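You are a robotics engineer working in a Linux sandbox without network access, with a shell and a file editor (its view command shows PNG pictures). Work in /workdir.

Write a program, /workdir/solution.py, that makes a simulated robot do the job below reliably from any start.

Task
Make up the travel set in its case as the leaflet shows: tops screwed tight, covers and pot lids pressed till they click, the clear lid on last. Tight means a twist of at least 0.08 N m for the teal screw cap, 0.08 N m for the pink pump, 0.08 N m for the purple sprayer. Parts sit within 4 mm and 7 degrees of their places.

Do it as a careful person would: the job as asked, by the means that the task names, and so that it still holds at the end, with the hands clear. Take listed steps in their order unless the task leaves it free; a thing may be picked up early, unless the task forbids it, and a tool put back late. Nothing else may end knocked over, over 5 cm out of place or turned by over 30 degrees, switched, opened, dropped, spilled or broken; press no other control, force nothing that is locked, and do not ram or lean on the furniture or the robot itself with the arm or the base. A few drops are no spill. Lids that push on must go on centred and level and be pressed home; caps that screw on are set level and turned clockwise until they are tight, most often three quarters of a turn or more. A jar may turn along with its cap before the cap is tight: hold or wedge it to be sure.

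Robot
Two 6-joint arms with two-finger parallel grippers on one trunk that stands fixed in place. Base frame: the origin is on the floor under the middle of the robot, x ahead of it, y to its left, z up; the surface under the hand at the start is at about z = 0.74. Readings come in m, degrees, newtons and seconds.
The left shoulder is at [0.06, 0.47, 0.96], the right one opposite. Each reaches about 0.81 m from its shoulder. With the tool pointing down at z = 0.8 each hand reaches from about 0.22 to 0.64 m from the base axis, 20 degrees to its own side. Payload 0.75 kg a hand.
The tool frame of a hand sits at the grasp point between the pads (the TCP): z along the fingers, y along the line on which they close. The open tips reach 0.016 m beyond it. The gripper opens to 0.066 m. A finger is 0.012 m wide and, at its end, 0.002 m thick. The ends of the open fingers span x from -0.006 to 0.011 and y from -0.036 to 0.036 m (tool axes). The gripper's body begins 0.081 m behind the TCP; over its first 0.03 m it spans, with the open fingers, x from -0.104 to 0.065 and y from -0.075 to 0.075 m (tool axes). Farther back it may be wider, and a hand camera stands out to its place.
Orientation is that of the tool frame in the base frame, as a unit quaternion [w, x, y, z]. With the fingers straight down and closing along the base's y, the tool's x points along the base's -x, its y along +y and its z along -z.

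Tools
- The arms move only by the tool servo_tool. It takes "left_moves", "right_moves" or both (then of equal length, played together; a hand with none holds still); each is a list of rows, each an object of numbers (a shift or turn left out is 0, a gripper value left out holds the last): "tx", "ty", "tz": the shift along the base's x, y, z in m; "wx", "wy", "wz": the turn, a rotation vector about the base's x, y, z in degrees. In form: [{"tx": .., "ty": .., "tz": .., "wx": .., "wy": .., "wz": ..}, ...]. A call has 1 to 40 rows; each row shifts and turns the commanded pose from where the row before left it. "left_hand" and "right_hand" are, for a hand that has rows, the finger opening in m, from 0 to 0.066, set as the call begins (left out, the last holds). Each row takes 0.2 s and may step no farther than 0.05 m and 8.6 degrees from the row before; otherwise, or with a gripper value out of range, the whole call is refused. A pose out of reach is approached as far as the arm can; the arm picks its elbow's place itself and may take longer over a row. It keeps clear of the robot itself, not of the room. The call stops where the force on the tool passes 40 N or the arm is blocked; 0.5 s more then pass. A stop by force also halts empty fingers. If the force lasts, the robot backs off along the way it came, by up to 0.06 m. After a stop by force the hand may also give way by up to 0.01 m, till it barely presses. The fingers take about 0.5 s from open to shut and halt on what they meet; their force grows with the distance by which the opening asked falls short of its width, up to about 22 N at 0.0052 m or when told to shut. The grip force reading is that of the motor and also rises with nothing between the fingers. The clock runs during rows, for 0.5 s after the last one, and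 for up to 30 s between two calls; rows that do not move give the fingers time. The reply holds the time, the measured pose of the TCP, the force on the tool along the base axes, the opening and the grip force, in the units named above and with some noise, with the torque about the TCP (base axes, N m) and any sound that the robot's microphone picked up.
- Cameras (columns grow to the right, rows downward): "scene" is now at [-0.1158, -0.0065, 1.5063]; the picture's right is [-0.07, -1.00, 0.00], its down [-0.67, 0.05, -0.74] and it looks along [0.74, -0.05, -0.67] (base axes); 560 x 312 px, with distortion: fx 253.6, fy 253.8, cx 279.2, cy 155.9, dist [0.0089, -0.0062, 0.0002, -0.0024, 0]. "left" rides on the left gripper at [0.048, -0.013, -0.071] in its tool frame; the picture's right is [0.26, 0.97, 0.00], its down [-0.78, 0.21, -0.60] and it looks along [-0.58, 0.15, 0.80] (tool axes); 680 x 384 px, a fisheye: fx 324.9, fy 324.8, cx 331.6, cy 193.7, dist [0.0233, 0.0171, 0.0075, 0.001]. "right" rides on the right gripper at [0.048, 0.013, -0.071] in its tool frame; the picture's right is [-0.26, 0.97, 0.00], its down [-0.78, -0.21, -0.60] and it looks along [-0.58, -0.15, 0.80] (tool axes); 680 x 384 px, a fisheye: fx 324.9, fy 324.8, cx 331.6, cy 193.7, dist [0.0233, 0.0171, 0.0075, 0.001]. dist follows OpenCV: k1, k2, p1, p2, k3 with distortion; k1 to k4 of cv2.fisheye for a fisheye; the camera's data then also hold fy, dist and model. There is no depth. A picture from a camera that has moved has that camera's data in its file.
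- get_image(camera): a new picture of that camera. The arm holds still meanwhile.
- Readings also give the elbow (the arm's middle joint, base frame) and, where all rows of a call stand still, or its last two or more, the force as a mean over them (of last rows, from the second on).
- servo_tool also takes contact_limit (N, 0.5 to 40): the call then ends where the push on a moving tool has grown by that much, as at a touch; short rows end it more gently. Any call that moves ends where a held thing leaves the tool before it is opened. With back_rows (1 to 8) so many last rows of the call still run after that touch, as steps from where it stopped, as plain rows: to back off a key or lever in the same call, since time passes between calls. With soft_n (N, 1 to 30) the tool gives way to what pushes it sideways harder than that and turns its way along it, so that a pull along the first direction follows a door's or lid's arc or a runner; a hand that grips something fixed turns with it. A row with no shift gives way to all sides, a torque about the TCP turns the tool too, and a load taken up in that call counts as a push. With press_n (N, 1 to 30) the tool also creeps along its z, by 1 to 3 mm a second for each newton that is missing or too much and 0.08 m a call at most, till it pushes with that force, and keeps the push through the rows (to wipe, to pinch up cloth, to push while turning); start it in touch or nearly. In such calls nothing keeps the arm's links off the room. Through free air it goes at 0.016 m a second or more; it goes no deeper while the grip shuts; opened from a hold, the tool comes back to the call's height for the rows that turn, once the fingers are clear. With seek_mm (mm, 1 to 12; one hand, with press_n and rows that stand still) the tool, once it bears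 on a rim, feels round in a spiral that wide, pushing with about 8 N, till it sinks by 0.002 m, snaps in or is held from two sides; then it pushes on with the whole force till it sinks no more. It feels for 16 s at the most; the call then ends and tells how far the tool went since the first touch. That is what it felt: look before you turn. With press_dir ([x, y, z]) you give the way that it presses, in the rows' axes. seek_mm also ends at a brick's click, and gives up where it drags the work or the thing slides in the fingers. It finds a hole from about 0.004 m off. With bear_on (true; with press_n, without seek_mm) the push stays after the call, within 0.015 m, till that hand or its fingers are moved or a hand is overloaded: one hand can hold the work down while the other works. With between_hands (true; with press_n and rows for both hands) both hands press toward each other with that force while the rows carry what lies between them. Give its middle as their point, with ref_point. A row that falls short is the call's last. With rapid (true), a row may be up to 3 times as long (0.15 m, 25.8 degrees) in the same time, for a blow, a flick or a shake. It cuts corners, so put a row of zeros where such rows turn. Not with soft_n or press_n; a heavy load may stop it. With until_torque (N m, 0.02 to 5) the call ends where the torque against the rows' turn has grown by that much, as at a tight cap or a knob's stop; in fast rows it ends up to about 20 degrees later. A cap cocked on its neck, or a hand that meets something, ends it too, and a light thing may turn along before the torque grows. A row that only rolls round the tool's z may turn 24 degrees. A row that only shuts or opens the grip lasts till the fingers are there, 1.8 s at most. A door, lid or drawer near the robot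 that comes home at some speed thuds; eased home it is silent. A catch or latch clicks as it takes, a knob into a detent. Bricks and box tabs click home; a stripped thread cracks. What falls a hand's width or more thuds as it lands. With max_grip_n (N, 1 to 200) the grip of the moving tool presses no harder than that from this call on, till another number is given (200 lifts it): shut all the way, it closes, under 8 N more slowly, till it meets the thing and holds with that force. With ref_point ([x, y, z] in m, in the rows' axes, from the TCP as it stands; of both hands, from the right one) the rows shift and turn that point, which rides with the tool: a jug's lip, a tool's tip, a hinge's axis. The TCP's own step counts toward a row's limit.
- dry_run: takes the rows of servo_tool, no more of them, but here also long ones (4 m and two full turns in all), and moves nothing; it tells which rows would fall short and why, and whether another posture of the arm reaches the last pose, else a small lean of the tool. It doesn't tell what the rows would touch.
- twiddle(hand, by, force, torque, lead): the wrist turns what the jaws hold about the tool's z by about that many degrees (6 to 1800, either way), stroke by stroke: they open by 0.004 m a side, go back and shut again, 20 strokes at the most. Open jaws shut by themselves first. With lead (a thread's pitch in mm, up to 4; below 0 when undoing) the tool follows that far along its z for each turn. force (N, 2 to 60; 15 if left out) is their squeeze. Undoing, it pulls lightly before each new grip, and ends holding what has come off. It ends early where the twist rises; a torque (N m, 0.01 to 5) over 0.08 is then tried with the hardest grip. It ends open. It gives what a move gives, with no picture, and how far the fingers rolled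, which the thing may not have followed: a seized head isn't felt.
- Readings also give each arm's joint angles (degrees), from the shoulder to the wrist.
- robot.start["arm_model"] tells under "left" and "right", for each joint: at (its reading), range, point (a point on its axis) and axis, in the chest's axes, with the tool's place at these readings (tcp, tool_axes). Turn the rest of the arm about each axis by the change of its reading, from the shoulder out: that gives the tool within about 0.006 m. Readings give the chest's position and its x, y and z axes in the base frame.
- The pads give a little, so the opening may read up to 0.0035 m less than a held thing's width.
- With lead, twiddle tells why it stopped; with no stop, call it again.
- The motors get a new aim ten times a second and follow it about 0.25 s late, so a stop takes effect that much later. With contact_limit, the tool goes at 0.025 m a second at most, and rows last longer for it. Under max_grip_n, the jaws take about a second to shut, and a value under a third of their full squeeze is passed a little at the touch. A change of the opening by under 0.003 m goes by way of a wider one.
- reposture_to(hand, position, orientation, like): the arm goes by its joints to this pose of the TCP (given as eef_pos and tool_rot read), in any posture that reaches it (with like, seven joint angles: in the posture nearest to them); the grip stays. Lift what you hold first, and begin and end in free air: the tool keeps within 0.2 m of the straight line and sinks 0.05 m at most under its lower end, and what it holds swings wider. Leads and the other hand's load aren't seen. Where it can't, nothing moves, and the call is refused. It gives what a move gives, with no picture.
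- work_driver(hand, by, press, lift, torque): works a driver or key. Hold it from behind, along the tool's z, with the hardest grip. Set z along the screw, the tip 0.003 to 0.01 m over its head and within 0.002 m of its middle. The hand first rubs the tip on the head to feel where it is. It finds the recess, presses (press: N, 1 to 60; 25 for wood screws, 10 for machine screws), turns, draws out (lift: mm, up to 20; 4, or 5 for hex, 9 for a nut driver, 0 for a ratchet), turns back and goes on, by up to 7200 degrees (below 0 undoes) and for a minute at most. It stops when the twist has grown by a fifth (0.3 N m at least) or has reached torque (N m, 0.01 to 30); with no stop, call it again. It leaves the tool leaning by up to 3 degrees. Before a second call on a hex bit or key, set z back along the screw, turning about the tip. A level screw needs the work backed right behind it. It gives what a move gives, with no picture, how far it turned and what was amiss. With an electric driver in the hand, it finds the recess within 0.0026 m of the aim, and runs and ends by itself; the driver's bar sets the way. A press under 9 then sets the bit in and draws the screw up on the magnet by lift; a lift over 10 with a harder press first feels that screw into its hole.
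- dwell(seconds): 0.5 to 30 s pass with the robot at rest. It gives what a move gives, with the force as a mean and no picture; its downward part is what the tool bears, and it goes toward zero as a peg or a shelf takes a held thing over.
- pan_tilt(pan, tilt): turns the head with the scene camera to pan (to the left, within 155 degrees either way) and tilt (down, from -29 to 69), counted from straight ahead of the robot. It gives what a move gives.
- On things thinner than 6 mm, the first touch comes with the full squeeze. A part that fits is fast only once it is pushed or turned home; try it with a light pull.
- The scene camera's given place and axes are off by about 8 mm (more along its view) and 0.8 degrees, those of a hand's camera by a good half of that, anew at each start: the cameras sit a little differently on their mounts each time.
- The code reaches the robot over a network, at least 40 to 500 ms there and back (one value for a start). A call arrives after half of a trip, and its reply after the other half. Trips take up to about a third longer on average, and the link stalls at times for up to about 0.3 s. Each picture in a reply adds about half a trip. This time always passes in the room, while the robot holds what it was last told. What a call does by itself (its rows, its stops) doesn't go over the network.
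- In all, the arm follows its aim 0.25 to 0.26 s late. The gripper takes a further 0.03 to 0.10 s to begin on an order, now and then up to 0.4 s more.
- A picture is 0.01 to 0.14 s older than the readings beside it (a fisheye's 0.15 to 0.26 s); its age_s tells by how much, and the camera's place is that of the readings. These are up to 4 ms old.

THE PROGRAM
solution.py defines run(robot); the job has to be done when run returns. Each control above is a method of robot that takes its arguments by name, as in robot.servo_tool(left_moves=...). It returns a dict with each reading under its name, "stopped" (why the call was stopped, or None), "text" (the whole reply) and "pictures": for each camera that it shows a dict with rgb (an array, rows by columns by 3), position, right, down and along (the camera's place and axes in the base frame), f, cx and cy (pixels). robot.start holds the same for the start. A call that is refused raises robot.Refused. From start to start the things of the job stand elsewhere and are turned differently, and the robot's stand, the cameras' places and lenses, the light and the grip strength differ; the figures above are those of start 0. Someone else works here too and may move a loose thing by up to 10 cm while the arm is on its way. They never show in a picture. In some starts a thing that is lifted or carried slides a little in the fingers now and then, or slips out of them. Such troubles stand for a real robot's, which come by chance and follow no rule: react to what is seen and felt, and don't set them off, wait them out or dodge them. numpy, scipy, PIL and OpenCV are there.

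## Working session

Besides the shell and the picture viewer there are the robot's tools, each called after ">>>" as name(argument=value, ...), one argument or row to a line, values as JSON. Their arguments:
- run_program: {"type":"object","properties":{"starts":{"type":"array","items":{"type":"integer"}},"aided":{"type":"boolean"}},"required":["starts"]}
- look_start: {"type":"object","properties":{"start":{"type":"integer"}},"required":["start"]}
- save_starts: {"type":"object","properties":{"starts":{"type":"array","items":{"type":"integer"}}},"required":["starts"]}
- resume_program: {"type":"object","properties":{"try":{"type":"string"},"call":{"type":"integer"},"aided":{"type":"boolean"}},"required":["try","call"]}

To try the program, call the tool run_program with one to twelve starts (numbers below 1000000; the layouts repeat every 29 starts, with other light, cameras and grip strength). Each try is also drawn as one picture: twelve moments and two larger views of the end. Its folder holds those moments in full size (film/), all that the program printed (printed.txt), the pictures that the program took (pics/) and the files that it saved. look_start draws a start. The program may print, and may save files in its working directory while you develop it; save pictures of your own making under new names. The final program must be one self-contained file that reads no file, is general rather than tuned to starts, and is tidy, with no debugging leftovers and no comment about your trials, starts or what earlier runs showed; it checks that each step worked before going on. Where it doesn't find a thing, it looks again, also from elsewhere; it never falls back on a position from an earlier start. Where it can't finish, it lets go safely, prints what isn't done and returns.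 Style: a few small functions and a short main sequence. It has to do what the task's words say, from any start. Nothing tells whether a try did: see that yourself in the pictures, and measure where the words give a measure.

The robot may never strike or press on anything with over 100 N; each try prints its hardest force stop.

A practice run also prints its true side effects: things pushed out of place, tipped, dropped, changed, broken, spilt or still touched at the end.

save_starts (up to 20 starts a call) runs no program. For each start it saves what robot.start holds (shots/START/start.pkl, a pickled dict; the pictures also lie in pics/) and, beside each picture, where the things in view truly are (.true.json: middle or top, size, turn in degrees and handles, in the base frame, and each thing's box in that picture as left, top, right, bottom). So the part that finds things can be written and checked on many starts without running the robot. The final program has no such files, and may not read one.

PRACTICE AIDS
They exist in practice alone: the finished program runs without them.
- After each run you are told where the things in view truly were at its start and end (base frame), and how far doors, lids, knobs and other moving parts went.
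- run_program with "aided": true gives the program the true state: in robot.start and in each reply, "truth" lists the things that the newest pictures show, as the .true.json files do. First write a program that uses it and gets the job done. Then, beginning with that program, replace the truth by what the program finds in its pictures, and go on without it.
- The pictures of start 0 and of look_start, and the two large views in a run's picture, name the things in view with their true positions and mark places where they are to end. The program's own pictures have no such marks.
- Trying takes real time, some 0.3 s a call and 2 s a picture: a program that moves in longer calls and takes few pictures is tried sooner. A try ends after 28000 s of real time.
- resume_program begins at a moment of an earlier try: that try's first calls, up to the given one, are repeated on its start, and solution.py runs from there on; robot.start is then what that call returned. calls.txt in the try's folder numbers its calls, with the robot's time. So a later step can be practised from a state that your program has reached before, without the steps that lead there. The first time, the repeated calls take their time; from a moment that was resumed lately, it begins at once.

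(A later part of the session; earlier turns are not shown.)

```bash
cd /workdir && cat src/85_work.py src/90_main.py
```

```text
# ---------------------------------------------------------------- handling the parts

TIGHT, THREAD = 0.08, 720  # the twist at which a top is tight (N m), and about how far it turns till then


class Packer(Scout):
    """Carries the parts to their seats and fastens them."""

    surprised = False  # whether the last approach was broken off for a new plan

    def refit(self, part, views):
        """Updates a resting part's pose, or gives it up if it is not there any more."""
        fit = surest(lambda reaches: self.scene.fit_resting(part, views, part.place, reaches))
        newest = self.scene.fit(part, views[-1:], fit.place, [1] * 6, (4, 3))
        if any(each.share < 0.6 and each.sought > 25 for each in (fit, newest)):
            part.lose()
            raise Trouble(f"the {part.name} is not where it was")
        if fit.count > 25:
            part.place = fit.place

    def approach(self, transfer):
        """Brings the hand near the part. Tells whether that lies as the plan has it."""
        part, arm, hold, planned, views = transfer.part, transfer.arm, transfer.hold, transfer.part.place, []
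        if abs(part.place[2, 2]) < 0.999 or transfer.cost > AWKWARD:
            side = unit((part.place @ hold)[:3, 1] * (1, 1, 0))
            if self.look_at(part.middle, np.copysign(150, side @ (arm.shoulder - part.middle)) * side + (0, 0, 160), [arm]):
                views.append(arm.look())
        self.travel(arm, part.place @ hold @ rise(-90), opening=OPEN, rest=2)
        views.append(arm.look())
        self.refit(part, views)
        self.surprised = not self.surprised and norm(difference(part.place, planned)) > 9
        if self.surprised:
            return False
        near = part.place @ hold @ rise(-45)
        roomy = self.scene.gaps(arm_points(arm, near, OPEN), [part]).min() > 6
        arm.reach(near, step=25, opening=OPEN if roomy else transfer.grip.opening, rest=2)
        self.refit(part, views + [arm.look()])
        return norm(difference(part.place, planned)) < 15

    def pick(self, transfer):
        part, arm, hold = transfer.part, transfer.arm, transfer.hold
        arm.reach(part.place @ hold @ rise(-20), opening=transfer.grip.opening)
        arm.reckon_aim()
        arm.reach(part.place @ hold, step=7)
        arm.settle(part.place @ hold, PINCH, 1.2)
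        miss = twist(pose(-PINCH) @ inv(arm.tool) @ part.place @ hold @ pose(PINCH)) * (1, 0, 1, 0, 1, 0)  # the pads undo the rest
        self.held = pose(PINCH + miss[:3] - (0, transfer.grip.aside, 0), miss[3:]) @ pose(-PINCH) @ inv(hold)
        if not arm.shut_on(transfer.grip.width):
            raise Trouble(f"the fingers have missed the {part.name}")
        self.load = part
        in_case = CASE_BODIES[0].gap(local(self.scene.case, part.middle[None]) * (1, 1, 0)) < 1
        arm.glide(arm.raised(arm.tool_at(arm.goal), 25 + in_case * part.kind.lead))

    def check_hold(self):
        """Measures how the load sits in the fingers, if the picture tells. Returns the picture."""
        arm, part, view = self.arm, self.load, self.arm.look()
        if arm.opening < 1:
            raise Trouble(f"the {part.name} has slipped out")
        end_on = abs(unit(PINCH - arm.mount[:3, 3]) @ self.held[:3, 2]) > 0.9
        spread = (1, 0.3, 1, 0.3, {BOTTLE: 0.3 if end_on else 2, PUMP: 2, CLEAR_LID: 2}.get(part.kind, 0.5), 0.3)
        fit = surest(lambda reaches: self.scene.fit(part, [view], arm.tool @ self.held, spread, reaches, arm.tool @ pose(PINCH)))
        if fit.share > 0.35 and fit.count > 15:
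            self.held = inv(arm.tool) @ fit.place
        part.place = arm.tool @ self.held
        return view

    def release(self, opening):
        arm = self.arm
        arm.move(arm.joints)
        arm.open(opening)
        if self.load:
            self.load.place, self.load = arm.tool @ self.held, None
        arm.glide(arm.tool_at(arm.goal) @ rise(-30))
        arm.glide(arm.tool_at(arm.goal) @ rise(-30), step=15, opening=OPEN, rest=2)

    def set_down(self, place, opening):
        arm = self.arm
        self.travel(arm, rise(25) @ place @ inv(self.held), rest=2)
        with suppress(Trouble):
            self.check_hold()
        arm.glide(rise(4) @ place @ inv(self.held))
        arm.glide(rise(-1) @ place @ inv(self.held), pace=3)
        self.release(opening)

    def sight_seat(self, part, view):
        """The part's seat as this picture has it."""
        scene, base = self.scene, part.base
        fit = scene.fit_case(view, scene.case, (3, 3, 1, 0.3, 0.3, 2), (10, 6, 3, 2))
        case = fit.place if fit.share > 0.6 and fit.count > 40 else scene.case
        if base:
            fit = scene.fit(base, [view], case @ base.seat, (1, 1, 0.3, 0.3, 0.3, 0.5), (6, 3, 3))
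            if fit.share > 0.6 and fit.count > 25:
                case = fit.place @ inv(base.seat)
        return case @ part.seat

    def sink(self, tool, point, narrows, end):
        """Lowers the load till it bears, or the tool is at the end's height over the pose. Returns that height.

        A point of the tool is steered to its place, and by little steps through the height of the narrows."""
        arm, lag, error = self.arm, 0, carry(tool, point) - carry(self.arm.tool, point)
        while -error[2] > end + 1 and lag < 6:
            height = -error[2]
            step = 1.4 if norm(error[:2]) < 0.8 else 0.5
            if not narrows - 5 < height < narrows + 5:
                step = min(7 - lag, height - (narrows + 4 if height > narrows else end))
            steering = arm.wrist_step(point, 0.5 * error) * (height > self.load.kind.entry - 5)
            arm.move(arm.joints_for(rise(-step) @ arm.tool_at(arm.goal)) + steering, pace=4)
            error = carry(tool, point) - carry(arm.tool, point)
            lag = max(0, lag + step - 1.5 * (height + error[2]))
        return -error[2]

    def insert(self, part, turn):
        """Lowers the load into or onto its seat, turned so on it. Tells whether it went."""
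        arm, kind = self.arm, part.kind
        seat, above = self.scene.case @ part.seat, max(kind.lead + 5, kind.entry + 10)
        self.travel(arm, rise(above + 4) @ seat @ turn @ inv(self.held) @ rise(-25), rest=2)
        tool = self.sight_seat(part, self.check_hold()) @ turn @ inv(self.held)
        arm.glide(rise(above) @ tool, rest=2)
        arm.reckon_aim()
        if kind.lead > kind.entry:
            tip = carry(self.held, (0, 0, kind.corners[:, 2].min()))
            arm.settle(rise(above) @ tool, tip, 1.5)
            if self.sink(tool, tip, kind.lead, kind.entry + 9) > kind.entry + 13:
                return False
            arm.drive(rest=1)
        tool = self.sight_seat(part, self.check_hold()) @ turn @ inv(self.held)
        arm.glide(rise(kind.entry + 5) @ tool)
        arm.settle(rise(kind.entry + 5) @ tool, self.held[:3, 3], 1)
        return self.sink(tool, self.held[:3, 3], kind.entry, kind.slack) < (kind.entry + kind.slack) / 2

    def press(self):
        """Pushes down, harder and harder, till there is a click."""
        arm = self.arm
        for push in (10, 18, 24, 30):
            if not arm.clicked:
                arm.move(arm.joints_for(arm.lowered(0)), push=push)
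        return arm.clicked

    def seat(self, transfer):
        part, arm, turn = self.load, self.arm, inv(self.scene.case @ self.load.seat) @ transfer.goal
        arm.clicked = False
        for shift in ((0, 0, 0), (0, 0, 0), (1.5, 0, 0), (-1.5, 0, 0), (0, 1.5, 0), (0, -1.5, 0)):
            if self.insert(part, pose(shift) @ turn) and (part.kind not in (COVER, POT_LID) or self.press()):
                break
            arm.glide(rise(part.kind.lead + 8) @ transfer.goal @ inv(self.held))
        else:
            raise Trouble(f"the {part.name} does not go into its place")
        part.place, part.seated, part.fast = self.scene.case @ part.seat, True, part.kind not in (CAP, PUMP)
        self.load = None
        self.release(transfer.grip.opening)
        self.confirm(part)

    def confirm(self, part):
        """Checks that the part shows on its seat, and from all sides if the first picture leaves a doubt."""
        def sits(views):
            place = seen_on_seat(self.scene, part, views)
            return place is not None and norm(difference(place, part.place)[3:]) < 9

        if part.kind is BOTTLE:
            self.look_at(part.middle, part.place[:3, :3] @ (130, 0, 170))
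        if not sits([self.arm.look()]):
            self.find_case_again()
            if not sits(self.look_round(part.middle, heading(part.place[:, 0]))):
                part.lose()
                raise Trouble(f"the {part.name} does not sit as it should")

    def screw(self, part):
        """Turns a top clockwise, stroke by stroke, till it again and again resists with more than the twist asked for."""
        arm, holds = plan_stroke(self.scene, self.arms, part)
        self.travel(arm, part.place @ holds[0] @ rise(-45), opening=OPEN, rest=2)
        resisted = 0
        while not part.fast:
            centre = self.sight_seat(part, arm.look())
            self.scene.move_case(centre @ inv(part.seat))
            path = arm.joints_for(centre @ holds)
            arm.glide(centre @ holds[0], opening=42, rest=1)
            arm.reckon_aim()
            arm.settle(centre @ holds[0], PINCH, 1)
            overdue = part.turned > 1.25 * THREAD
            if part.turned > 4 * THREAD or not arm.shut_on(26, force=200 if overdue else 16):
                raise Trouble(f"the {part.name} does not screw on")
            start, way = arm.tool, np.linspace(path[0], path[3], 10) if resisted else path
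            arm.move(*(way[1:] + arm.goal - way[0]), push=8 if overdue else 4, until_torque=1.25 * TIGHT)
            stroke = -difference(arm.tool, start)[5]
            resisted = resisted * (stroke < 25) + 1 if "torque" in arm.stopped else 0
            part.turned += stroke
            part.fast = resisted >= (2 if part.turned > 0.9 * THREAD else 5)
            if not part.fast:
                arm.move(arm.joints)
                arm.open(42)
                arm.move(*path[np.abs(path - arm.joints).max(axis=1).argmin()::-1], rest=2)
                arm.reckon_aim()
        self.release(42)

    def find_case_again(self):
        """Notes where the case is now; it is loose."""
        scene = self.scene
        for offset in ((-60, 0, 270), (-30, 0, 340), (-200, 0, 340)):
            self.look_at(scene.case[:3, 3], offset)
            view = self.arm.look()
            for guess in (scene.case, rough_fit(view, scene.case, CASE_EDGES[::3], view.whiteness, 30), spot_case(view)[1]):
                fit = scene.fit_case(view, guess, (10, 10, 10, 3, 3, 5), (6, 4, 3, 2))
                if fit.share > 0.6 and fit.count > 100:
                    return scene.move_case(fit.place)
        raise Trouble("the case is not to be seen")

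    def recover(self, transfer=None, source=None):
        """Frees the hand after a mishap, and puts back what it still holds."""
        arm = self.arm
        with suppress(Trouble):
            if self.load and arm.shut_on(transfer.grip.width):
                self.set_down(source, transfer.grip.opening)
        if self.load:
            self.load.place, self.load = arm.tool @ self.held, None
        with suppress(Trouble):
            arm.open(arm.opening + 12)
        arm.glide(arm.raised(arm.tool, 50))

    def carry_out(self, transfer):
        part, source = transfer.part, transfer.part.place
        try:
            if not self.approach(transfer):
                return
            self.pick(transfer)
            if transfer.final:
                self.seat(transfer)
            else:
                self.set_down(transfer.goal, transfer.grip.opening)
        except Trouble:
            if part.place is not None:
                part.failures += (self.arm.tool,)
                self.recover(transfer, source)
                if not part.seated:
                    part.lose()
                self.find_case_again()
            raise

    def advance(self, part):
        """Does the next thing that the part needs."""
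        for lost in self.scene.missing:
            self.search(lost)
        if part.seated:
            try:
                self.screw(part)
            except Trouble:
                self.recover()
                raise
            finally:
                self.find_case_again()
        elif transfer := plan_step(self.scene, self.arms, part):
            self.carry_out(transfer)
        else:
            part.lose()
            raise Trouble(f"there is no way to take hold of the {part.name}")

    def make_room(self):
        """Fetches the parts from behind the case while it is still empty."""
        for part in self.scene.parts[1:]:
            with suppress(Trouble):
                for _ in range(3):
                    transfer = part.place is not None and plan_rescue(self.scene, self.arms, part)
                    if not transfer:
                        break
                    self.carry_out(transfer)

    def fit_in(self, part):
        steps = itertools.count()
        while not part.fast:
            if next(steps) > 14:
                raise Trouble(f"the {part.name} could not be fitted")
            try:
                self.advance(part)
            except Trouble as trouble:
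                print(f"A setback with the {part.name}: {trouble}.")

    def stand_down(self):
        """Takes the hand clear of the work."""
        for _ in range(3):
            with suppress(Trouble):
                self.withdraw()
                return self.arm.open(OPEN)


def run(robot):
    parts = leaflet()
    packer = Packer(robot, parts)
    try:
        packer.get_bearings()
        packer.make_room()
        for part in parts:
            packer.fit_in(part)
        print("The travel set is made up.")
    except Trouble as trouble:
        print(f"Stopped, since {trouble}. Not done: {', '.join(part.name for part in parts if not part.fast)}.")
    if packer.scene:
        packer.stand_down()
```

```bash
cd /workdir && cat src/10_geometry.py src/20_things.py
```

```text
"""Makes up the travel set in its case, in the leaflet's order.

Lengths are in mm and angles in degrees; poses are 4x4 matrices. The arms' readings are
calibrated against the case first, so that cameras and fingers share one accurate frame.
"""
import itertools
import re
from contextlib import contextmanager, suppress
from copy import copy
from dataclasses import dataclass, replace
from functools import cached_property, lru_cache
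from operator import itemgetter

import cv2
import numpy as np
from numpy.linalg import inv, norm
from scipy import ndimage
from scipy.sparse.csgraph import dijkstra
from scipy.spatial import ConvexHull
from scipy.spatial.transform import Rotation

first = itemgetter(0)


class Trouble(Exception):
    """A step did not work out."""


# ---------------------------------------------------------------- geometry

def pose(shift=(0, 0, 0), turn=(0, 0, 0)):
    matrix = np.eye(4)
    matrix[:3, :3] = cv2.Rodrigues(np.radians(np.array(turn, float)))[0]
    matrix[:3, 3] = shift
    return matrix


def spin(angle):
    return pose(turn=(0, 0, angle))


def pitch(angle):
    return pose(turn=(0, angle, 0))


def rise(height):
    return pose((0, 0, height))


def twist(matrix):
    """Shift and rotation vector of a pose."""
    turn = cv2.Rodrigues(np.ascontiguousarray(matrix[:3, :3]))[0].ravel()
    return np.r_[matrix[:3, 3], np.degrees(turn)]


def nudged(matrix, change):
    """The pose shifted, and turned about its own origin, along the outer axes."""
    result = pose(matrix[:3, 3] + change[:3], change[3:6])
    result[:3, :3] = result[:3, :3] @ matrix[:3, :3]
    return result


def difference(goal, start):
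    """The change that nudges start to goal."""
    return np.r_[goal[:3, 3] - start[:3, 3], twist(goal @ inv(start))[3:]]


def carry(matrix, points):
    return np.asarray(points) @ matrix[:3, :3].T + matrix[:3, 3]


def local(matrix, points):
    """The points as seen from the pose."""
    return (points - matrix[:3, 3]) @ matrix[:3, :3]


def unit(vectors):
    return vectors / (norm(vectors, axis=-1, keepdims=True) + 1e-12)


def heading(vector):
    return np.degrees(np.arctan2(vector[..., 1], vector[..., 0]))


def tilt(vector):
    """Angle from straight up."""
    return np.degrees(np.arctan2(norm(vector[..., :2], axis=-1), vector[..., 2]))


def solve(residual, spread, start=None, scale=np.inf, rounds=4):
    """Robust Gauss-Newton with a prior of the given spread about zero.

    Returns the solution, its residuals and its information matrix."""
    prior = np.diag(1 / np.square(np.array(spread, float)))
    x = np.zeros(len(spread)) if start is None else start
    for _ in range(rounds):
        error = residual(x)
        slopes = np.array([(residual(x + step) - error) / 0.01 for step in np.eye(len(x)) * 0.01])
        weighted = slopes / (1 + (error / scale) ** 2)
        information = weighted @ slopes.T + prior
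        x = x - np.linalg.solve(information, weighted @ error + prior @ x)
    return x, residual(x), information


# ---------------------------------------------------------------- shapes

TABLE, FELT, DECK = 740.0, 748.0, 780.0  # heights of the table, the board and the case's white top


def outline(half_x, half_y, radius=0, at=(0, 0, 0), step=3.0, inward=False):
    """Edges (rows of point, tangent, outward) round a level rectangle with rounded corners."""
    rows = []
    for quarter, signs in enumerate(((1, 1), (-1, 1), (-1, -1), (1, -1))):
        corner = np.r_[np.multiply(signs, (half_x - radius, half_y - radius)), 0] + at
        side = 2 * ((half_y if quarter % 2 else half_x) - radius)
        arc, straight = (np.arange(0.5, round(n / step)) / max(1, round(n / step)) for n in (1.57 * radius, side))
        for turned, gone in [(t, 0) for t in arc] + [(1, t) for t in straight]:
            outward, tangent = spin(90 * (quarter + turned))[:3, :2].T
            rows.append((corner + radius * outward + gone * side * tangent, tangent, -outward if inward else outward))
    return np.array(rows)


def segment(start, end, outward, count):
    return np.array([(point, unit(np.subtract(end, start)), outward) for point in np.linspace(start, end, count)])


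class Solid:
    """A convex body. Its shade is 1 if it is white, -1 if it is dark and 0 if it has its part's colour."""

    def __init__(self, points, shade=0):
        self.points, self.shade = np.array(points, float), shade
        self.hull = ConvexHull(self.points)
        planes = np.unique(self.hull.equations.round(4), axis=0)
        self.normals, self.offsets = planes[:, :3], planes[:, 3]
        self.low, self.high = self.points.min(axis=0), self.points.max(axis=0)
        self.middle, self.radius = (self.low + self.high) / 2, norm(self.high - self.low) / 2

    def gap(self, points, far=20):
        """How near the nearest of the points comes."""
        near = points[np.all((points > self.low - far) & (points < self.high + far), axis=1)]
        return (near @ self.normals.T + self.offsets).max(axis=1).min(initial=far)

    def met(self, eye, points, margin):
        """At what share of their length the lines from the eye to the points enter the body (inf if never)."""
        lines, shares = points - eye, np.full(len(points), np.inf)
        near = norm(self.middle - eye) ** 2 - (unit(lines) @ (self.middle - eye)) ** 2 < (self.radius + 1) ** 2
        rates = lines[near] @ self.normals.T + 1e-12
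        crossings = (margin - self.normals @ eye - self.offsets) / rates
        enter, leave = np.where(rates < 0, crossings, 0).max(axis=1), np.where(rates > 0, crossings, np.inf).min(axis=1)
        shares[near] = np.where(enter < leave, enter, np.inf)
        return shares

    def exits(self, points, ways):
        """How far on lines through the points leave the body (-inf if they miss it), and how squarely."""
        rates = ways @ self.normals.T + 1e-12
        crossings = -(points @ self.normals.T + self.offsets) / rates
        enter, leave = np.where(rates < 0, crossings, -np.inf).max(axis=1), np.where(rates > 0, crossings, np.inf)
        face = np.arange(len(points)), leave.argmin(axis=1)
        return np.where(enter < leave[face], leave[face], -np.inf), rates[face]

    def contour(self, eye, step):
        """The edges that bound the body as the eye sees it."""
        rays = self.points - eye
        local = rays @ np.linalg.svd(unit(rays).mean(axis=0)[None])[2].T
        ring = self.points[cv2.convexHull((local[:, 1:] / local[:, :1]).astype(np.float32), returnPoints=False)[:, 0]]
        sides = np.roll(ring, -1, axis=0) - ring
        ends = np.cumsum(norm(sides, axis=1))
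        stations = np.arange(step / 2, ends[-1], step)
        index = np.searchsorted(ends, stations)
        tangents = unit(sides[index])
        points = ring[index] + sides[index] + tangents * (stations - ends[index])[:, None]
        return np.stack([points, tangents, unit(points - points.mean(axis=0))], axis=1)

    def skin(self, step):
        """Points spread over the surface."""
        weights = np.array([(a, b, 24 - a - b) for a in range(25) for b in range(25 - a)]) / 24
        points = np.concatenate(weights @ self.points[self.hull.simplices])
        points = points[np.argsort(-norm(points - points.mean(axis=0), axis=1))]
        return points[np.unique(np.floor(points / step), axis=0, return_index=True)[1]]


def ring(height, half_x, half_y, radius):
    angles = np.radians(np.add.outer((0, 90, 180, 270), np.linspace(0.01, 89.99, 10))).ravel()
    spokes = np.c_[np.cos(angles), np.sin(angles)]
    return np.c_[np.sign(spokes) * (half_x - radius, half_y - radius) + radius * spokes, np.full(40, height)]


def loft(*rings, shade=0):
    return Solid(np.concatenate([ring(*measures) for measures in rings]), shade)


def drum(radius, bottom, top, shade=0):
    return loft((bottom, radius, radius, radius), (top, radius, radius, radius), shade=shade)


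def box(*spans):
    return Solid(list(itertools.product(*spans)))


def rims(half_x, half_y, height):
    """The bright beads round the clear lid."""
    return [Solid(carry(spin(90 * side) @ pose((out, 0, height), (90, 0, 0)), drum(1.2, 6 - half, half - 6).points[::4]), 1)
            for side, (out, half) in enumerate([(half_x, half_y), (half_y, half_x)] * 2)]


OPEN, PINCH = 66.0, np.array([3.5, 0, 9])  # the widest opening; the point of the tool that holds a part


def hold_at(height, bearing, angle, back=0):
    """The tool's pose on a part, at that angle to the part's axis."""
    return rise(height) @ spin(bearing) @ pose((-back * np.sign(angle), 0, 0), (0, 180 - angle, 0)) @ pose(-PINCH)


@dataclass
class Grip:
    """Where a part can be gripped."""
    height: float
    width: float
    step: int = 15  # between the directions from which it can be
    back: float = 0  # how far off the axis, toward the hand
    cost: float = 0
    play: float = 12  # between the open fingers
    aside: float = 0  # how far off their middle the part is, till they shut

    @property
    def opening(self):
        return self.width + self.play + 2 * round(abs(self.aside))


@dataclass(eq=False)
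class Kind:
    """A sort of part. Its frame has z along its axis, from the rim that it is set down with."""
    solids: list  # what shows of it
    grips: list
    lead: float  # from this height over its seat it must go straight down
    entry: float  # at this height the close fit begins
    slack: float = 0  # this much is left to be screwed or pressed
    period: int = 0  # the turn after which it is the same; 0 if it is round
    tilts: tuple = (0, 90, 180)  # at which it can rest
    shell: list = None  # the room it takes up, if that is more than shows

    @property
    def bodies(self):
        return self.shell or self.solids

    @property
    def middle(self):
        return self.solids[0].middle

    @property
    def turned_over(self):
        return rise(self.solids[-1].high[2]) @ pitch(180)

    @cached_property
    def corners(self):
        return np.concatenate([solid.points for solid in self.bodies])

    @cached_property
    def skin(self):
        return np.concatenate([solid.skin(max(7, solid.radius / 6)) for solid in self.bodies])

    @cached_property
    def holds(self):
        """The ways to hold it: each a grip with those poses of the tool that come to the same."""
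        ways = []
        for grip, angle in itertools.product(self.grips, range(-120, 121, 10)):
            period = self.period or grip.step
            hand = carry(hold_at(grip.height, 0, angle, grip.back), hand_points(grip.opening))
            if min(solid.gap(hand) for solid in self.bodies) > 3:
                ways += [(grip, [hold_at(grip.height, bearing, angle, grip.back) for bearing in range(start, 360, period)])
                         for start in range(0, period, grip.step)]
        return [grip for grip, _ in ways], np.array([tools for _, tools in ways])

    def pinched(self, holds):
        """For any poses of the tool on it: how far it reaches toward either finger, and how well the fingertips meet it."""
        tips = np.array([(holds @ (x, 0, z, 1))[:, :3] for x, z in ((1.5, 14), (5.5, 14), (3.5, 10.5), (3.5, 7), (3.5, 4))])
        exits = np.array([[[solid.exits(tip, side * holds[:, :3, 1]) for tip in tips] for side in (1, -1)] for solid in self.bodies])
        reach, squareness = np.take_along_axis(exits, exits[None, :, :, :, :1].argmax(axis=1), 0)[0].clip(-99).transpose(2, 0, 1, 3)
        even = (np.ptp(reach[:, :3], axis=1) < 2.5).all(axis=0) & (reach[:, :3] > -99).all(axis=(0, 1))
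        return *reach.max(axis=1), squareness[:, :3].mean(axis=1).min(axis=0) * even - 0.15 * np.mean(reach == -99, axis=(0, 1))

    def resting(self, spot, angle, yaw):
        """Its pose when it rests with its middle over the spot."""
        turned = spin(yaw) @ pitch(angle) @ pose(-self.middle)
        return pose(spot) @ rise(-carry(turned, self.corners)[:, 2].min()) @ turned


BOTTLE = Kind([loft((0, 16.6, 16.6, 5.4), (1.5, 17.4, 17.4, 6.2), (61.7, 17.4, 17.4, 6.2), (64.8, 16.4, 16.4, 6.7)),
               drum(8.7, 64.8, 84)], [Grip(50, 35, 90), Grip(77, 17.5, 30, cost=4)], 26, 26, period=360, tilts=(0, 90))
CAP = Kind([drum(12.9, 0, 17.9)], [Grip(11, 26)], 15, 15, 6)
PUMP = Kind([drum(12.9, 0, 17.5), drum(9.6, 17.5, 24.3), drum(6.5, 30.5, 40.8, 1), drum(1.6, -47.8, 0, 1)],
            [Grip(10, 26), Grip(-14, 3.2, cost=5), Grip(-30, 3.2, cost=7)], 63, 15, 6, tilts=(88, 105))
COVER = Kind([loft((0, 12.85, 12.85, 12.85), (26, 12.85, 12.85, 12.85), (28, 11.5, 11.5, 11.5))], [Grip(17, 26)], 24, 7, 1.5)
POT = Kind([drum(19.6, 0, 30.5), drum(16.7, 30.5, 39.6)], [Grip(26.5, 39)], 14, 14)
POT_LID = Kind([drum(19.7, 0, 15.8)], [Grip(10.5, 39)], 9, 9, 1.5)
CLEAR_LID = Kind([loft((116.6, 33.8, 5.7, 3), (118.2, 34.8, 6.7, 3.8), (134.3, 34.8, 6.7, 3.8), (135.9, 33.8, 5.7, 3), shade=-1)]
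                 + rims(88.5, 61.45, 114.3) + rims(88.5, 61.45, 3.3),
                 [Grip(128, 13.5, 180), Grip(128, 13.5, 180, back=22, cost=2)], 110, 16, period=180, tilts=(0,),
                 shell=[box((-90, 90), (-63, 63), (0, 116.5)), box((-35, 35), (-6.7, 6.7), (116.5, 136))])


@dataclass(eq=False)
class Part:
    name: str
    colour: str
    kind: Kind
    seat: np.ndarray  # where it belongs, in the case's frame
    base: object = None  # the part that it goes on
    place: np.ndarray = None  # where it is, if that is known
    last_seen: np.ndarray = None
    failures: tuple = ()  # poses of the tool at which its handling went wrong
    turned: float = 0  # how far it has been screwed
    doubtful: bool = False
    seated: bool = False
    fast: bool = False  # screwed tight, clicked home or all the way down

    @property
    def middle(self):
        return carry(self.place, self.kind.middle)

    def lose(self):
        self.last_seen, self.place, self.seated, self.fast = self.middle, None, False, False

    @contextmanager
    def supposed_at(self, place):
        actual, self.place = self.place, place
        yield
        self.place = actual


def leaflet():
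    """The parts in the order of the leaflet's steps. The bottles' labels face the pots."""
    square, circular = {"teal": 56, "pink": 0, "purple": -56}, {"yellow": 32, "green": -32}
    steps = [(colour, "bottle", BOTTLE, (27, y, -26)) for colour, y in square.items()]
    steps += [("teal", "screw cap", CAP, (27, 56, 43)), ("pink", "pump", PUMP, (27, 0, 43)), ("purple", "sprayer", PUMP, (27, -56, 43))]
    steps += [(colour, "cover", COVER, (27, square[colour], 60.5)) for colour in ("pink", "purple")]
    steps += [(colour, "pot", POT, (-29, y, -14)) for colour, y in circular.items()]
    steps += [(colour, "pot lid", POT_LID, (-29, y, 17)) for colour, y in circular.items()]
    parts, topmost = [], {}
    for colour, name, kind, at in steps:
        topmost[colour] = Part(f"{colour} {name}", colour, kind, pose(at, (0, 0, 180)), topmost.get(colour))
        parts.append(topmost[colour])
    return parts + [Part("clear lid", "navy", CLEAR_LID, pose((0, 0, -16), (0, 0, 90)))]


# The case's frame: middle of its white top, x from the pots toward the bottles.
CASE_CUTOUTS = ([(18.05, 18.05, 6, (27, y, 0)) for y in (-56, 0, 56)]
                + [(3.7, 17.8, 0, (51.2, y, 0)) for y in (-56, 0, 56)]
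                + [(20.2, 20.2, 20.2, (-29, y, 0)) for y in (-32, 32)]
                + [(7, 7, 0, (-29, y, 0)) for y in (-67.2, 67.2)])
CASE_EDGES = np.concatenate([outline(59.05, 86.05)] + [outline(*cutout, inward=True) for cutout in CASE_CUTOUTS])
CASE_BODIES = [box((-59, 59), (-86, 86), (-16, 0)), box((-65, 65), (-92, 92), (-32, -16))]
CASE_MARKS = {"teal": (51, 56), "pink": (51, 0), "purple": (51, -56), "yellow": (-29, 67), "green": (-29, -67)}

# In the felt board's frame: its rack, the basket with its towel, and the wall.
BOARD_HALVES = (155, 380)
FIXTURES = [box((94, 126), (-335, -225), (0, 54)),
            Solid(loft((-8, 110, 79, 20), (83, 123, 92, 20), (135, 70, 25, 25)).points + (286.5, -520.5, 0)),
            box((-300, 600), (620, 900), (-8, 700))]

# The leaflet on its stand, from the middle of its lower edge.
SHEET_EDGES = outline(148.5, 210, at=(148.5, 0, 0), step=12) @ pitch(62.5)[:3, :3]
SHEET_BODY = Solid([(x, y, z) for x, z in ((0, 0), (137, 263), (193, 0)) for y in (-210, 210)])
TRUNK = box((-300, 130), (-560, 560), (0, 1000))


def both_fingers(points, opening):
    """Points of one finger, given from its tip's inner face, set on either side of the tool."""
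    shifted = np.add(points, (0, opening / 2, 0))
    return [shifted, shifted * (1, -1, 1)]


def finger_edges(opening):
    edges = np.concatenate([segment((0, 0.08, 15.8), (7, 0.08, 15.75), (0, 0, 1), 8),
                            segment((-2.13, 0.28, 14), (-15.75, 3.98, -25), (-1, -1, 0), 20),
                            segment((8.88, 2.52, 14), (16.74, 19.52, -25), (1, 1, 0), 20)])
    edges[:, 0, 1] += opening / 2
    return np.concatenate([edges, edges * (1, -1, 1)])


FINGER = np.array([(8.5, 0, 16), (8.5, 1.7, 16), (-1.5, 0, 16), (-1.5, 1.7, 16), (19.5, 5.3, -39), (19.5, 25.6, -39),
                   (-25.5, 6.3, -52), (-25.5, 25, -52), (-20, 8, -75), (-20, 27, -75), (18, 8, -75), (18, 28, -75)])


@lru_cache(maxsize=None)
def finger_corners(opening):
    return np.concatenate(both_fingers(FINGER, opening))


def finger_pieces(opening):
    """The fingers as convex clouds of points, in the tool's frame."""
    wedge = np.concatenate([np.linspace(a, b, 5) for a, b in itertools.combinations(FINGER, 2)])
    circle = outline(10.5, 10.5, 10.5)[:, 0]
    knuckle = np.concatenate([np.c_[circle[:, 0] + 16.5, np.full(len(circle), y), circle[:, 1] - 50] for y in (5.8, 17, 28)])
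    return both_fingers(wedge, opening) + both_fingers(knuckle, opening)


# The fingers' rail, the motor, the bracket beside it and the hand's camera.
HAND_BODY = np.concatenate([solid.skin(12) for solid in (
    box((-18, 18), (-75, 75), (-97, -72)), box((-37, 22), (-28, 28), (-235, -84)), box((-128, -35), (-25, 25), (-146, -95)),
    Solid([(x, y, z) for x, z in ((20, -86), (20, -77), (50, -67), (65, -80), (56, -92)) for y in (-26, 26)]))])


@lru_cache(maxsize=None)
def hand_points(opening):
    return np.concatenate([HAND_BODY] + [Solid(piece).skin(8) for piece in finger_pieces(opening)])
```

```bash
cd /workdir && cat src/30_arm.py src/80_look.py
```

```text
# ---------------------------------------------------------------- the arms

ELBOW, FOREARM, HAND_LENGTH = np.array([59.55, 0, 300]), 300.0, 199.75
UPPER_ARM, ELBOW_OFFSET = norm(ELBOW), tilt(ELBOW)
REACH = 595
JOINT_LOW = np.array([-100, -60, 32, -130, 12, -168])
JOINT_HIGH = np.array([100, 69, 150, 130, 121, 168])
STIFFNESS = np.radians([43, 300, 300, 150, 150, 10.4])  # N m per degree
DOWN = pitch(180)


def hand_pose(place, bearing, lean=0, roll=0):
    """Fingers down, their tips then swung out by lean toward the bearing."""
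    return pose(place, (0, 0, bearing)) @ pitch(180 - lean) @ spin(roll)


class Arm:
    """One arm with its camera. Joint angles and poses are true ones unless named as read."""

    def __init__(self, robot, side):
        self.robot, self.side = robot, side
        self.sense = -1 if side == "left" else 1
        start = robot.start
        self.shoulder = np.round(1000 * np.add(start["chest position"], start["arm_model"][side]["point"][1]))
        self.base, self.offsets, self.balance = pose(self.shoulder), np.zeros(6), 1
        self.rest, self.clicked = hand_pose((300, self.shoulder[1], 1040), 0), False
        self.note(start)
        self.mount = inv(self.read_tool(self.reading)) @ camera_pose(start["pictures"][side])
        self.trail, self.goal, self.loaded = np.zeros(6), self.joints, self.joints
        self.aim = self.unchain(pose(self.chain(self.reading)[:3, 3] + (0, 0, 10)) @ DOWN)

    def chain(self, q):
        """The tool's pose from the shoulder."""
        elbow = spin(self.sense * q[0]) @ pitch(q[1]) @ pose(ELBOW, (0, q[2], 0))
        wrist = elbow @ pose((0, 0, FOREARM), (0, 0, self.sense * q[3])) @ pitch(q[4])
        return wrist @ pose((0, 0, HAND_LENGTH), (0, 0, self.sense * q[5]))

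    def unchain(self, tools):
        """Joint angles for one or more poses from the shoulder; the arm is straight if it is too far."""
        wrist = tools[..., :3, 3] - HAND_LENGTH * tools[..., :3, 2]
        span = np.clip(norm(wrist, axis=-1), 10, UPPER_ARM + FOREARM - 0.01)
        lift = np.degrees(np.arccos((UPPER_ARM ** 2 + span ** 2 - FOREARM ** 2) / (2 * UPPER_ARM * span)))
        bend = np.degrees(np.arccos((span ** 2 - UPPER_ARM ** 2 - FOREARM ** 2) / (2 * UPPER_ARM * FOREARM)))
        upper, lower = tilt(wrist) - lift - ELBOW_OFFSET, bend + ELBOW_OFFSET
        forearm = Rotation.from_euler("ZY", np.stack([heading(wrist), upper + lower], axis=-1), degrees=True)
        rest = forearm.inv().as_matrix() @ tools[..., :3, :3]
        return np.stack([self.sense * heading(wrist), upper, lower, self.sense * heading(rest[..., 2]),
                         tilt(rest[..., 2]), self.sense * heading(rest[..., 2, :] * (-1, 1, 1))], axis=-1)

    def tool_at(self, q):
        return self.base @ self.chain(q)

    def joints_for(self, tool):
        return self.unchain(inv(self.base) @ tool)

    def read_tool(self, reading):
        return pose(self.shoulder) @ self.chain(reading)

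    @property
    def joints(self):
        return self.reading + self.offsets

    @property
    def tool(self):
        return self.tool_at(self.joints)

    @staticmethod
    def sag(q):
        """How far the aim has to lead each joint to bear the arm's weight."""
        upper, lower = np.sin(np.radians([q[1] + ELBOW_OFFSET, q[1] + q[2]]))
        return np.array([0, -1.11 * upper - 0.75 * lower, -0.52 * lower, 0, 0, 0])

    def friction(self, q):
        """How far each joint trails its aim when it moves."""
        return np.array([0.25, 0.17 + 0.39 * abs(self.sag(q)[1]), 0.37, 0.08, 0.08, 0.38])

    def jacobian(self, q, point=(0, 0, 0)):
        """Shift and turn of a point of the tool (columns) for a degree of each joint (rows)."""
        here = self.tool_at(q) @ pose(point)
        return np.array([difference(self.tool_at(q + step) @ pose(point), here) for step in np.eye(6) / 100]) * 100

    def note(self, reply):
        rounded, place = np.delete(reply[self.side + "_joint angles"], 2), 1000 * np.array(reply[self.side + "_eef_pos"])
        self.reading = rounded + solve(lambda x: (self.read_tool(rounded + x)[:3, 3] - place) / 0.1, [0.03] * 6, rounds=1)[0]
        self.opening = 1000 * reply[self.side + "_grip_width"]
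        self.clicked |= bool(re.search(r"heard:.*(snap|click)", reply["text"]))
        self.stopped = reply["stopped"] or ""

    def rows_to(self, aim, pace):
        """Rows that take the aim there along a straight line of the joints."""
        count = 1
        while True:
            tools = [self.read_tool(q) for q in np.linspace(self.aim, aim, count + 1)]
            steps = np.array([difference(b, a) for a, b in zip(tools, tools[1:])])
            excess = max(norm(steps[:, :3], axis=1).max() / pace, norm(steps[:, 3:], axis=1).max() / 8.4)
            if excess <= 1:
                self.aim = aim
                return list(steps / [1000, 1000, 1000, 1, 1, 1])
            count = max(count + 1, int(count * excess))

    def drive(self, aims=(), pace=48, opening=None, rest=0, **options):
        """Runs through the aims at so many mm a row, then stands still for so many rows."""
        steps = [step for aim in aims for step in self.rows_to(aim, pace)] + [np.zeros(6)] * rest
        rows = [dict(zip(("tx", "ty", "tz", "wx", "wy", "wz"), map(float, step))) for step in steps]
        if opening is not None:
            options[self.side + "_hand"] = min(opening, OPEN) / 1000
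        for start in range(0, len(rows), 40):
            try:
                self.note(self.robot.servo_tool(**{self.side + "_moves": rows[start:start + 40]}, **options))
            except self.robot.Refused as refusal:
                self.stopped = f"a move was refused: {refusal}"
            if self.stopped:
                self.aim, self.trail = self.reading + 0.8 * self.sag(self.joints), np.zeros(6)
                self.goal = self.loaded = self.joints
                if "until_torque" not in options:
                    raise Trouble(self.stopped)
                return

    def move(self, *path, push=0, **options):
        """Goes through the joint angles, leading each by what weight, friction and a push downward take."""
        aims = []
        for q in np.clip(path, JOINT_LOW - (20, 20, 20, 40, 20, 3), JOINT_HIGH + (20, 1.5, 20, 40, 2, 3)):
            loaded = q - push * np.degrees(self.jacobian(q)[:, 2]) / 1000 / STIFFNESS if push else q
            self.trail = np.clip(self.trail + 8 * (loaded - self.loaded), -1, 1)
            self.goal, self.loaded = q, loaded
            aims.append(loaded - self.offsets + self.sag(q) + self.friction(q) * self.trail)
        self.drive(aims, **options)

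    def line(self, start, end, step=20):
        change = difference(end, start)
        count = int(max(norm(change[:3]) / step, norm(change[3:]) / 7)) + 1
        return [self.joints_for(nudged(start, change * (k + 1) / count)) for k in range(count)]

    def glide(self, tool, step=12, **options):
        """Goes straight to a pose."""
        self.move(*self.line(self.tool_at(self.goal), tool, step), **options)

    def reach(self, tool, **options):
        """Glides to a pose in free air."""
        self.glide(tool, **options)
        if norm(difference(self.tool, tool)[:3]) > 11:
            raise Trouble("the hand has met something")

    def lowered(self, depth):
        """The pose last asked for, but this far under where the tool is."""
        tool = self.tool_at(self.goal)
        return rise(self.tool[2, 3] - depth - tool[2, 3]) @ tool

    def open(self, opening):
        for rest in (1, 4):
            if self.opening < min(opening, OPEN) - 2:
                self.drive(rest=rest, opening=opening)

    def shut_on(self, width, force=200):
        """Tells whether the fingers have met something of about that width."""
        for rest in (1, 4):
            self.drive(rest=rest, opening=0, max_grip_n=force)
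            if abs(self.opening + 1.5 - width) < min(4, 0.45 * width):
                return True
        return False

    def wrist_step(self, point, shift):
        """The turn of the wrist that shifts a point of the tool sideways. The wrist has the least friction."""
        slopes = self.jacobian(self.goal, point)[3:] * (1, 1, 0.3, 0.3, 0.3, 1)
        return np.r_[0, 0, 0, np.linalg.lstsq(slopes.T, np.r_[shift[:2], 0, 0, 0, 0])[0]]

    def settle(self, tool, point, tolerance):
        """Brings a point of the tool to its place, but does not force it. A wag of the hand frees the joints."""
        for wag in (1.5, -1.5, 1.5, -1.5, 1.5):
            error, goal = carry(tool, point) - carry(self.tool, point), self.tool_at(self.goal)
            if norm(np.minimum(carry(goal, point) + 0.8 * error - carry(tool, point), (np.inf, np.inf, 0))) > 8:
                break
            if norm(error) > 2.8 or error[2] < -1.5:
                self.glide(pose(0.8 * error) @ goal)
            elif norm(error[:2]) > tolerance:
                self.trail[:3] = 0
                q = self.goal + self.wrist_step(point, 0.6 * error)
                self.move(q + (0, 0, 0, 0, 0, wag), q)

    def reckon_aim(self):
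        """The robot does not tell its aim, and stops change it: in free air it follows from the readings."""
        error = difference(self.chain(self.reading + self.sag(self.joints) + self.friction(self.joints) * self.trail),
                           self.chain(self.aim))
        trust = np.clip(max(norm(error[:3]) / 6, norm(error[3:]) / 2), 0.4, 1)
        change = self.unchain(nudged(self.chain(self.aim), trust * error)) - self.aim
        self.aim, self.goal, self.loaded = self.aim + change, self.goal + change, self.loaded + change

    def raised(self, tool, height):
        """The pose so much higher, drawn in as far as the arm's reach demands."""
        wrist = carry(rise(height) @ tool, (0, 0, -HAND_LENGTH)) - self.base[:3, 3]
        spare = np.sqrt(max(REACH ** 2 - wrist[2] ** 2, 0)) - norm(wrist[:2])
        return pose(min(spare, 0) * unit(wrist * (1, 1, 0))) @ rise(height) @ tool

    def strain(self, tools):
        """How awkward one or more poses are for the arm; inf if out of its range."""
        q = self.joints_for(tools)
        excess = [(58 - q[..., 2]) / 10, (28 - q[..., 4]) / 8, (abs(q[..., 3]) - 70) / 30, (abs(q[..., 5]) - 120) / 50]
        return np.where(np.all((q > JOINT_LOW) & (q < JOINT_HIGH), axis=-1), np.maximum(excess, 0).sum(axis=0), np.inf)

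    def look(self):
        picture = self.robot.get_image(camera=self.side)["pictures"][self.side]
        view = View(picture, self.tool @ self.mount, self.balance)
        for piece in finger_pieces(self.opening):
            view.hidden |= view.cover(carry(self.tool, piece), 2)
        return view


# ---------------------------------------------------------------- moving about and looking

class Scout:
    """Moves the arms about the table, one at a time, and finds the things on it."""

    def __init__(self, robot, parts):
        self.robot, self.parts, self.arms = robot, parts, [Arm(robot, side) for side in ("left", "right")]
        self.arm = self.arms[0]  # the one at work
        self.scene, self.load, self.held = None, None, None  # the part in its hand, and that part's pose from the tool

    def travel(self, arm, tool, **options):
        if arm is not self.arm:
            self.withdraw()
        self.arm = arm
        arm.move(*plan_path(self.scene, arm, tool, self.load, self.held), pace=36 if self.load else 48, **options)
        arm.reckon_aim()

    def withdraw(self):
        self.travel(self.arm, self.arm.rest)

    def look_at(self, target, offset, arms=None):
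        """Takes a camera to about that offset from the target. Tells whether there is room for that."""
        if station := plan_view(self.scene, arms or self.arms, self.arm, target, offset):
            self.travel(*station, opening=OPEN, rest=2)
        return bool(station)

    def look_round(self, target, yaw=0):
        views = []
        for side in range(4):
            if self.look_at(target, carry(spin(yaw + 90 * side), (120, 0, 200))):
                views.append(self.arm.look())
        return views

    def overview(self):
        picture = self.robot.get_image(camera="scene")["pictures"]["scene"]
        return View(picture, camera_pose(picture))

    def find_case(self):
        """Sets up the scene from the head's camera. Returns the picture."""
        for arm in self.arms:
            arm.move(arm.joints_for(arm.rest))
        for pan, down in ((0, 52), (12, 48), (-12, 48), (0, 42)):
            self.robot.pan_tilt(pan=pan, tilt=down)
            view = self.overview()
            likeness, case = spot_case(view)
            if likeness > 0.5:
                self.scene, view.balance = Scene(case, spot_sheet(view, case), self.parts), colour_balance([view], case)
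                return view
        raise Trouble("the case is not to be seen")

    def sweep(self, arm, shift=0):
        """Takes a camera over that arm's half of the table, and yields at each stop."""
        for row, x in enumerate((190, 30, -130)):
            for y in (100, 270, 440)[::(-1) ** row]:
                self.look_at(carry(self.scene.board, (x - shift, -arm.sense * (y + shift), 0)), (0, arm.sense * shift, 310))
                yield

    def get_bearings(self):
        """Finds the case, calibrates both arms by it and takes stock of the table."""
        overview, calibrations = self.find_case(), {}
        for arm in self.arms:
            self.travel(arm, arm.rest)
            calibrations[arm] = calibrate(arm, self.scene)
        for arm in reversed(self.arms):
            for _ in self.sweep(arm):
                calibrations[self.arm].sight_case()
        views = [view for calibration in calibrations.values() for view in calibration.views]
        self.scene.fit_sheet(views)
        self.take_stock(views + [overview])

    def take_stock(self, views):
        """Tells the missing parts in the pictures, with a closer look at whatever is unclear."""
        scene = self.scene
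        for colour in HUES:
            recognise(scene, colour, views)
        for colour in HUES:
            for spot in itertools.islice(leads(scene, views, colour), 3):
                if scene.lacks(colour):
                    views += self.look_round(spot)
                    recognise(scene, colour, views)
        for part in scene.parts:
            if part.place is not None and part.doubtful:
                views += self.look_round(part.middle, heading(part.place[:, 0 if abs(part.place[2, 2]) > 0.7 else 2]))
                part.lose()
                recognise(scene, part.colour, views)
                part.doubtful = False

    def search(self, part):
        """Looks for a part where it was last, then all over the table."""
        views = []
        if part.place is None and part.last_seen is not None:
            views += self.look_round(part.last_seen)
            if norm(part.last_seen[:2] - (self.scene.case @ part.seat)[:2, 3]) < 25:
                part.place = seen_on_seat(self.scene, part, views)
            self.take_stock(views)
        for shift, arm in itertools.product((0, 70), sorted(self.arms, key=lambda arm: arm is not self.arm)):
            if part.place is None:
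                views += [self.arm.look() for _ in self.sweep(arm, shift)]
                self.take_stock(views)
        if part.place is None:
            raise Trouble(f"the {part.name} is not to be found")
```

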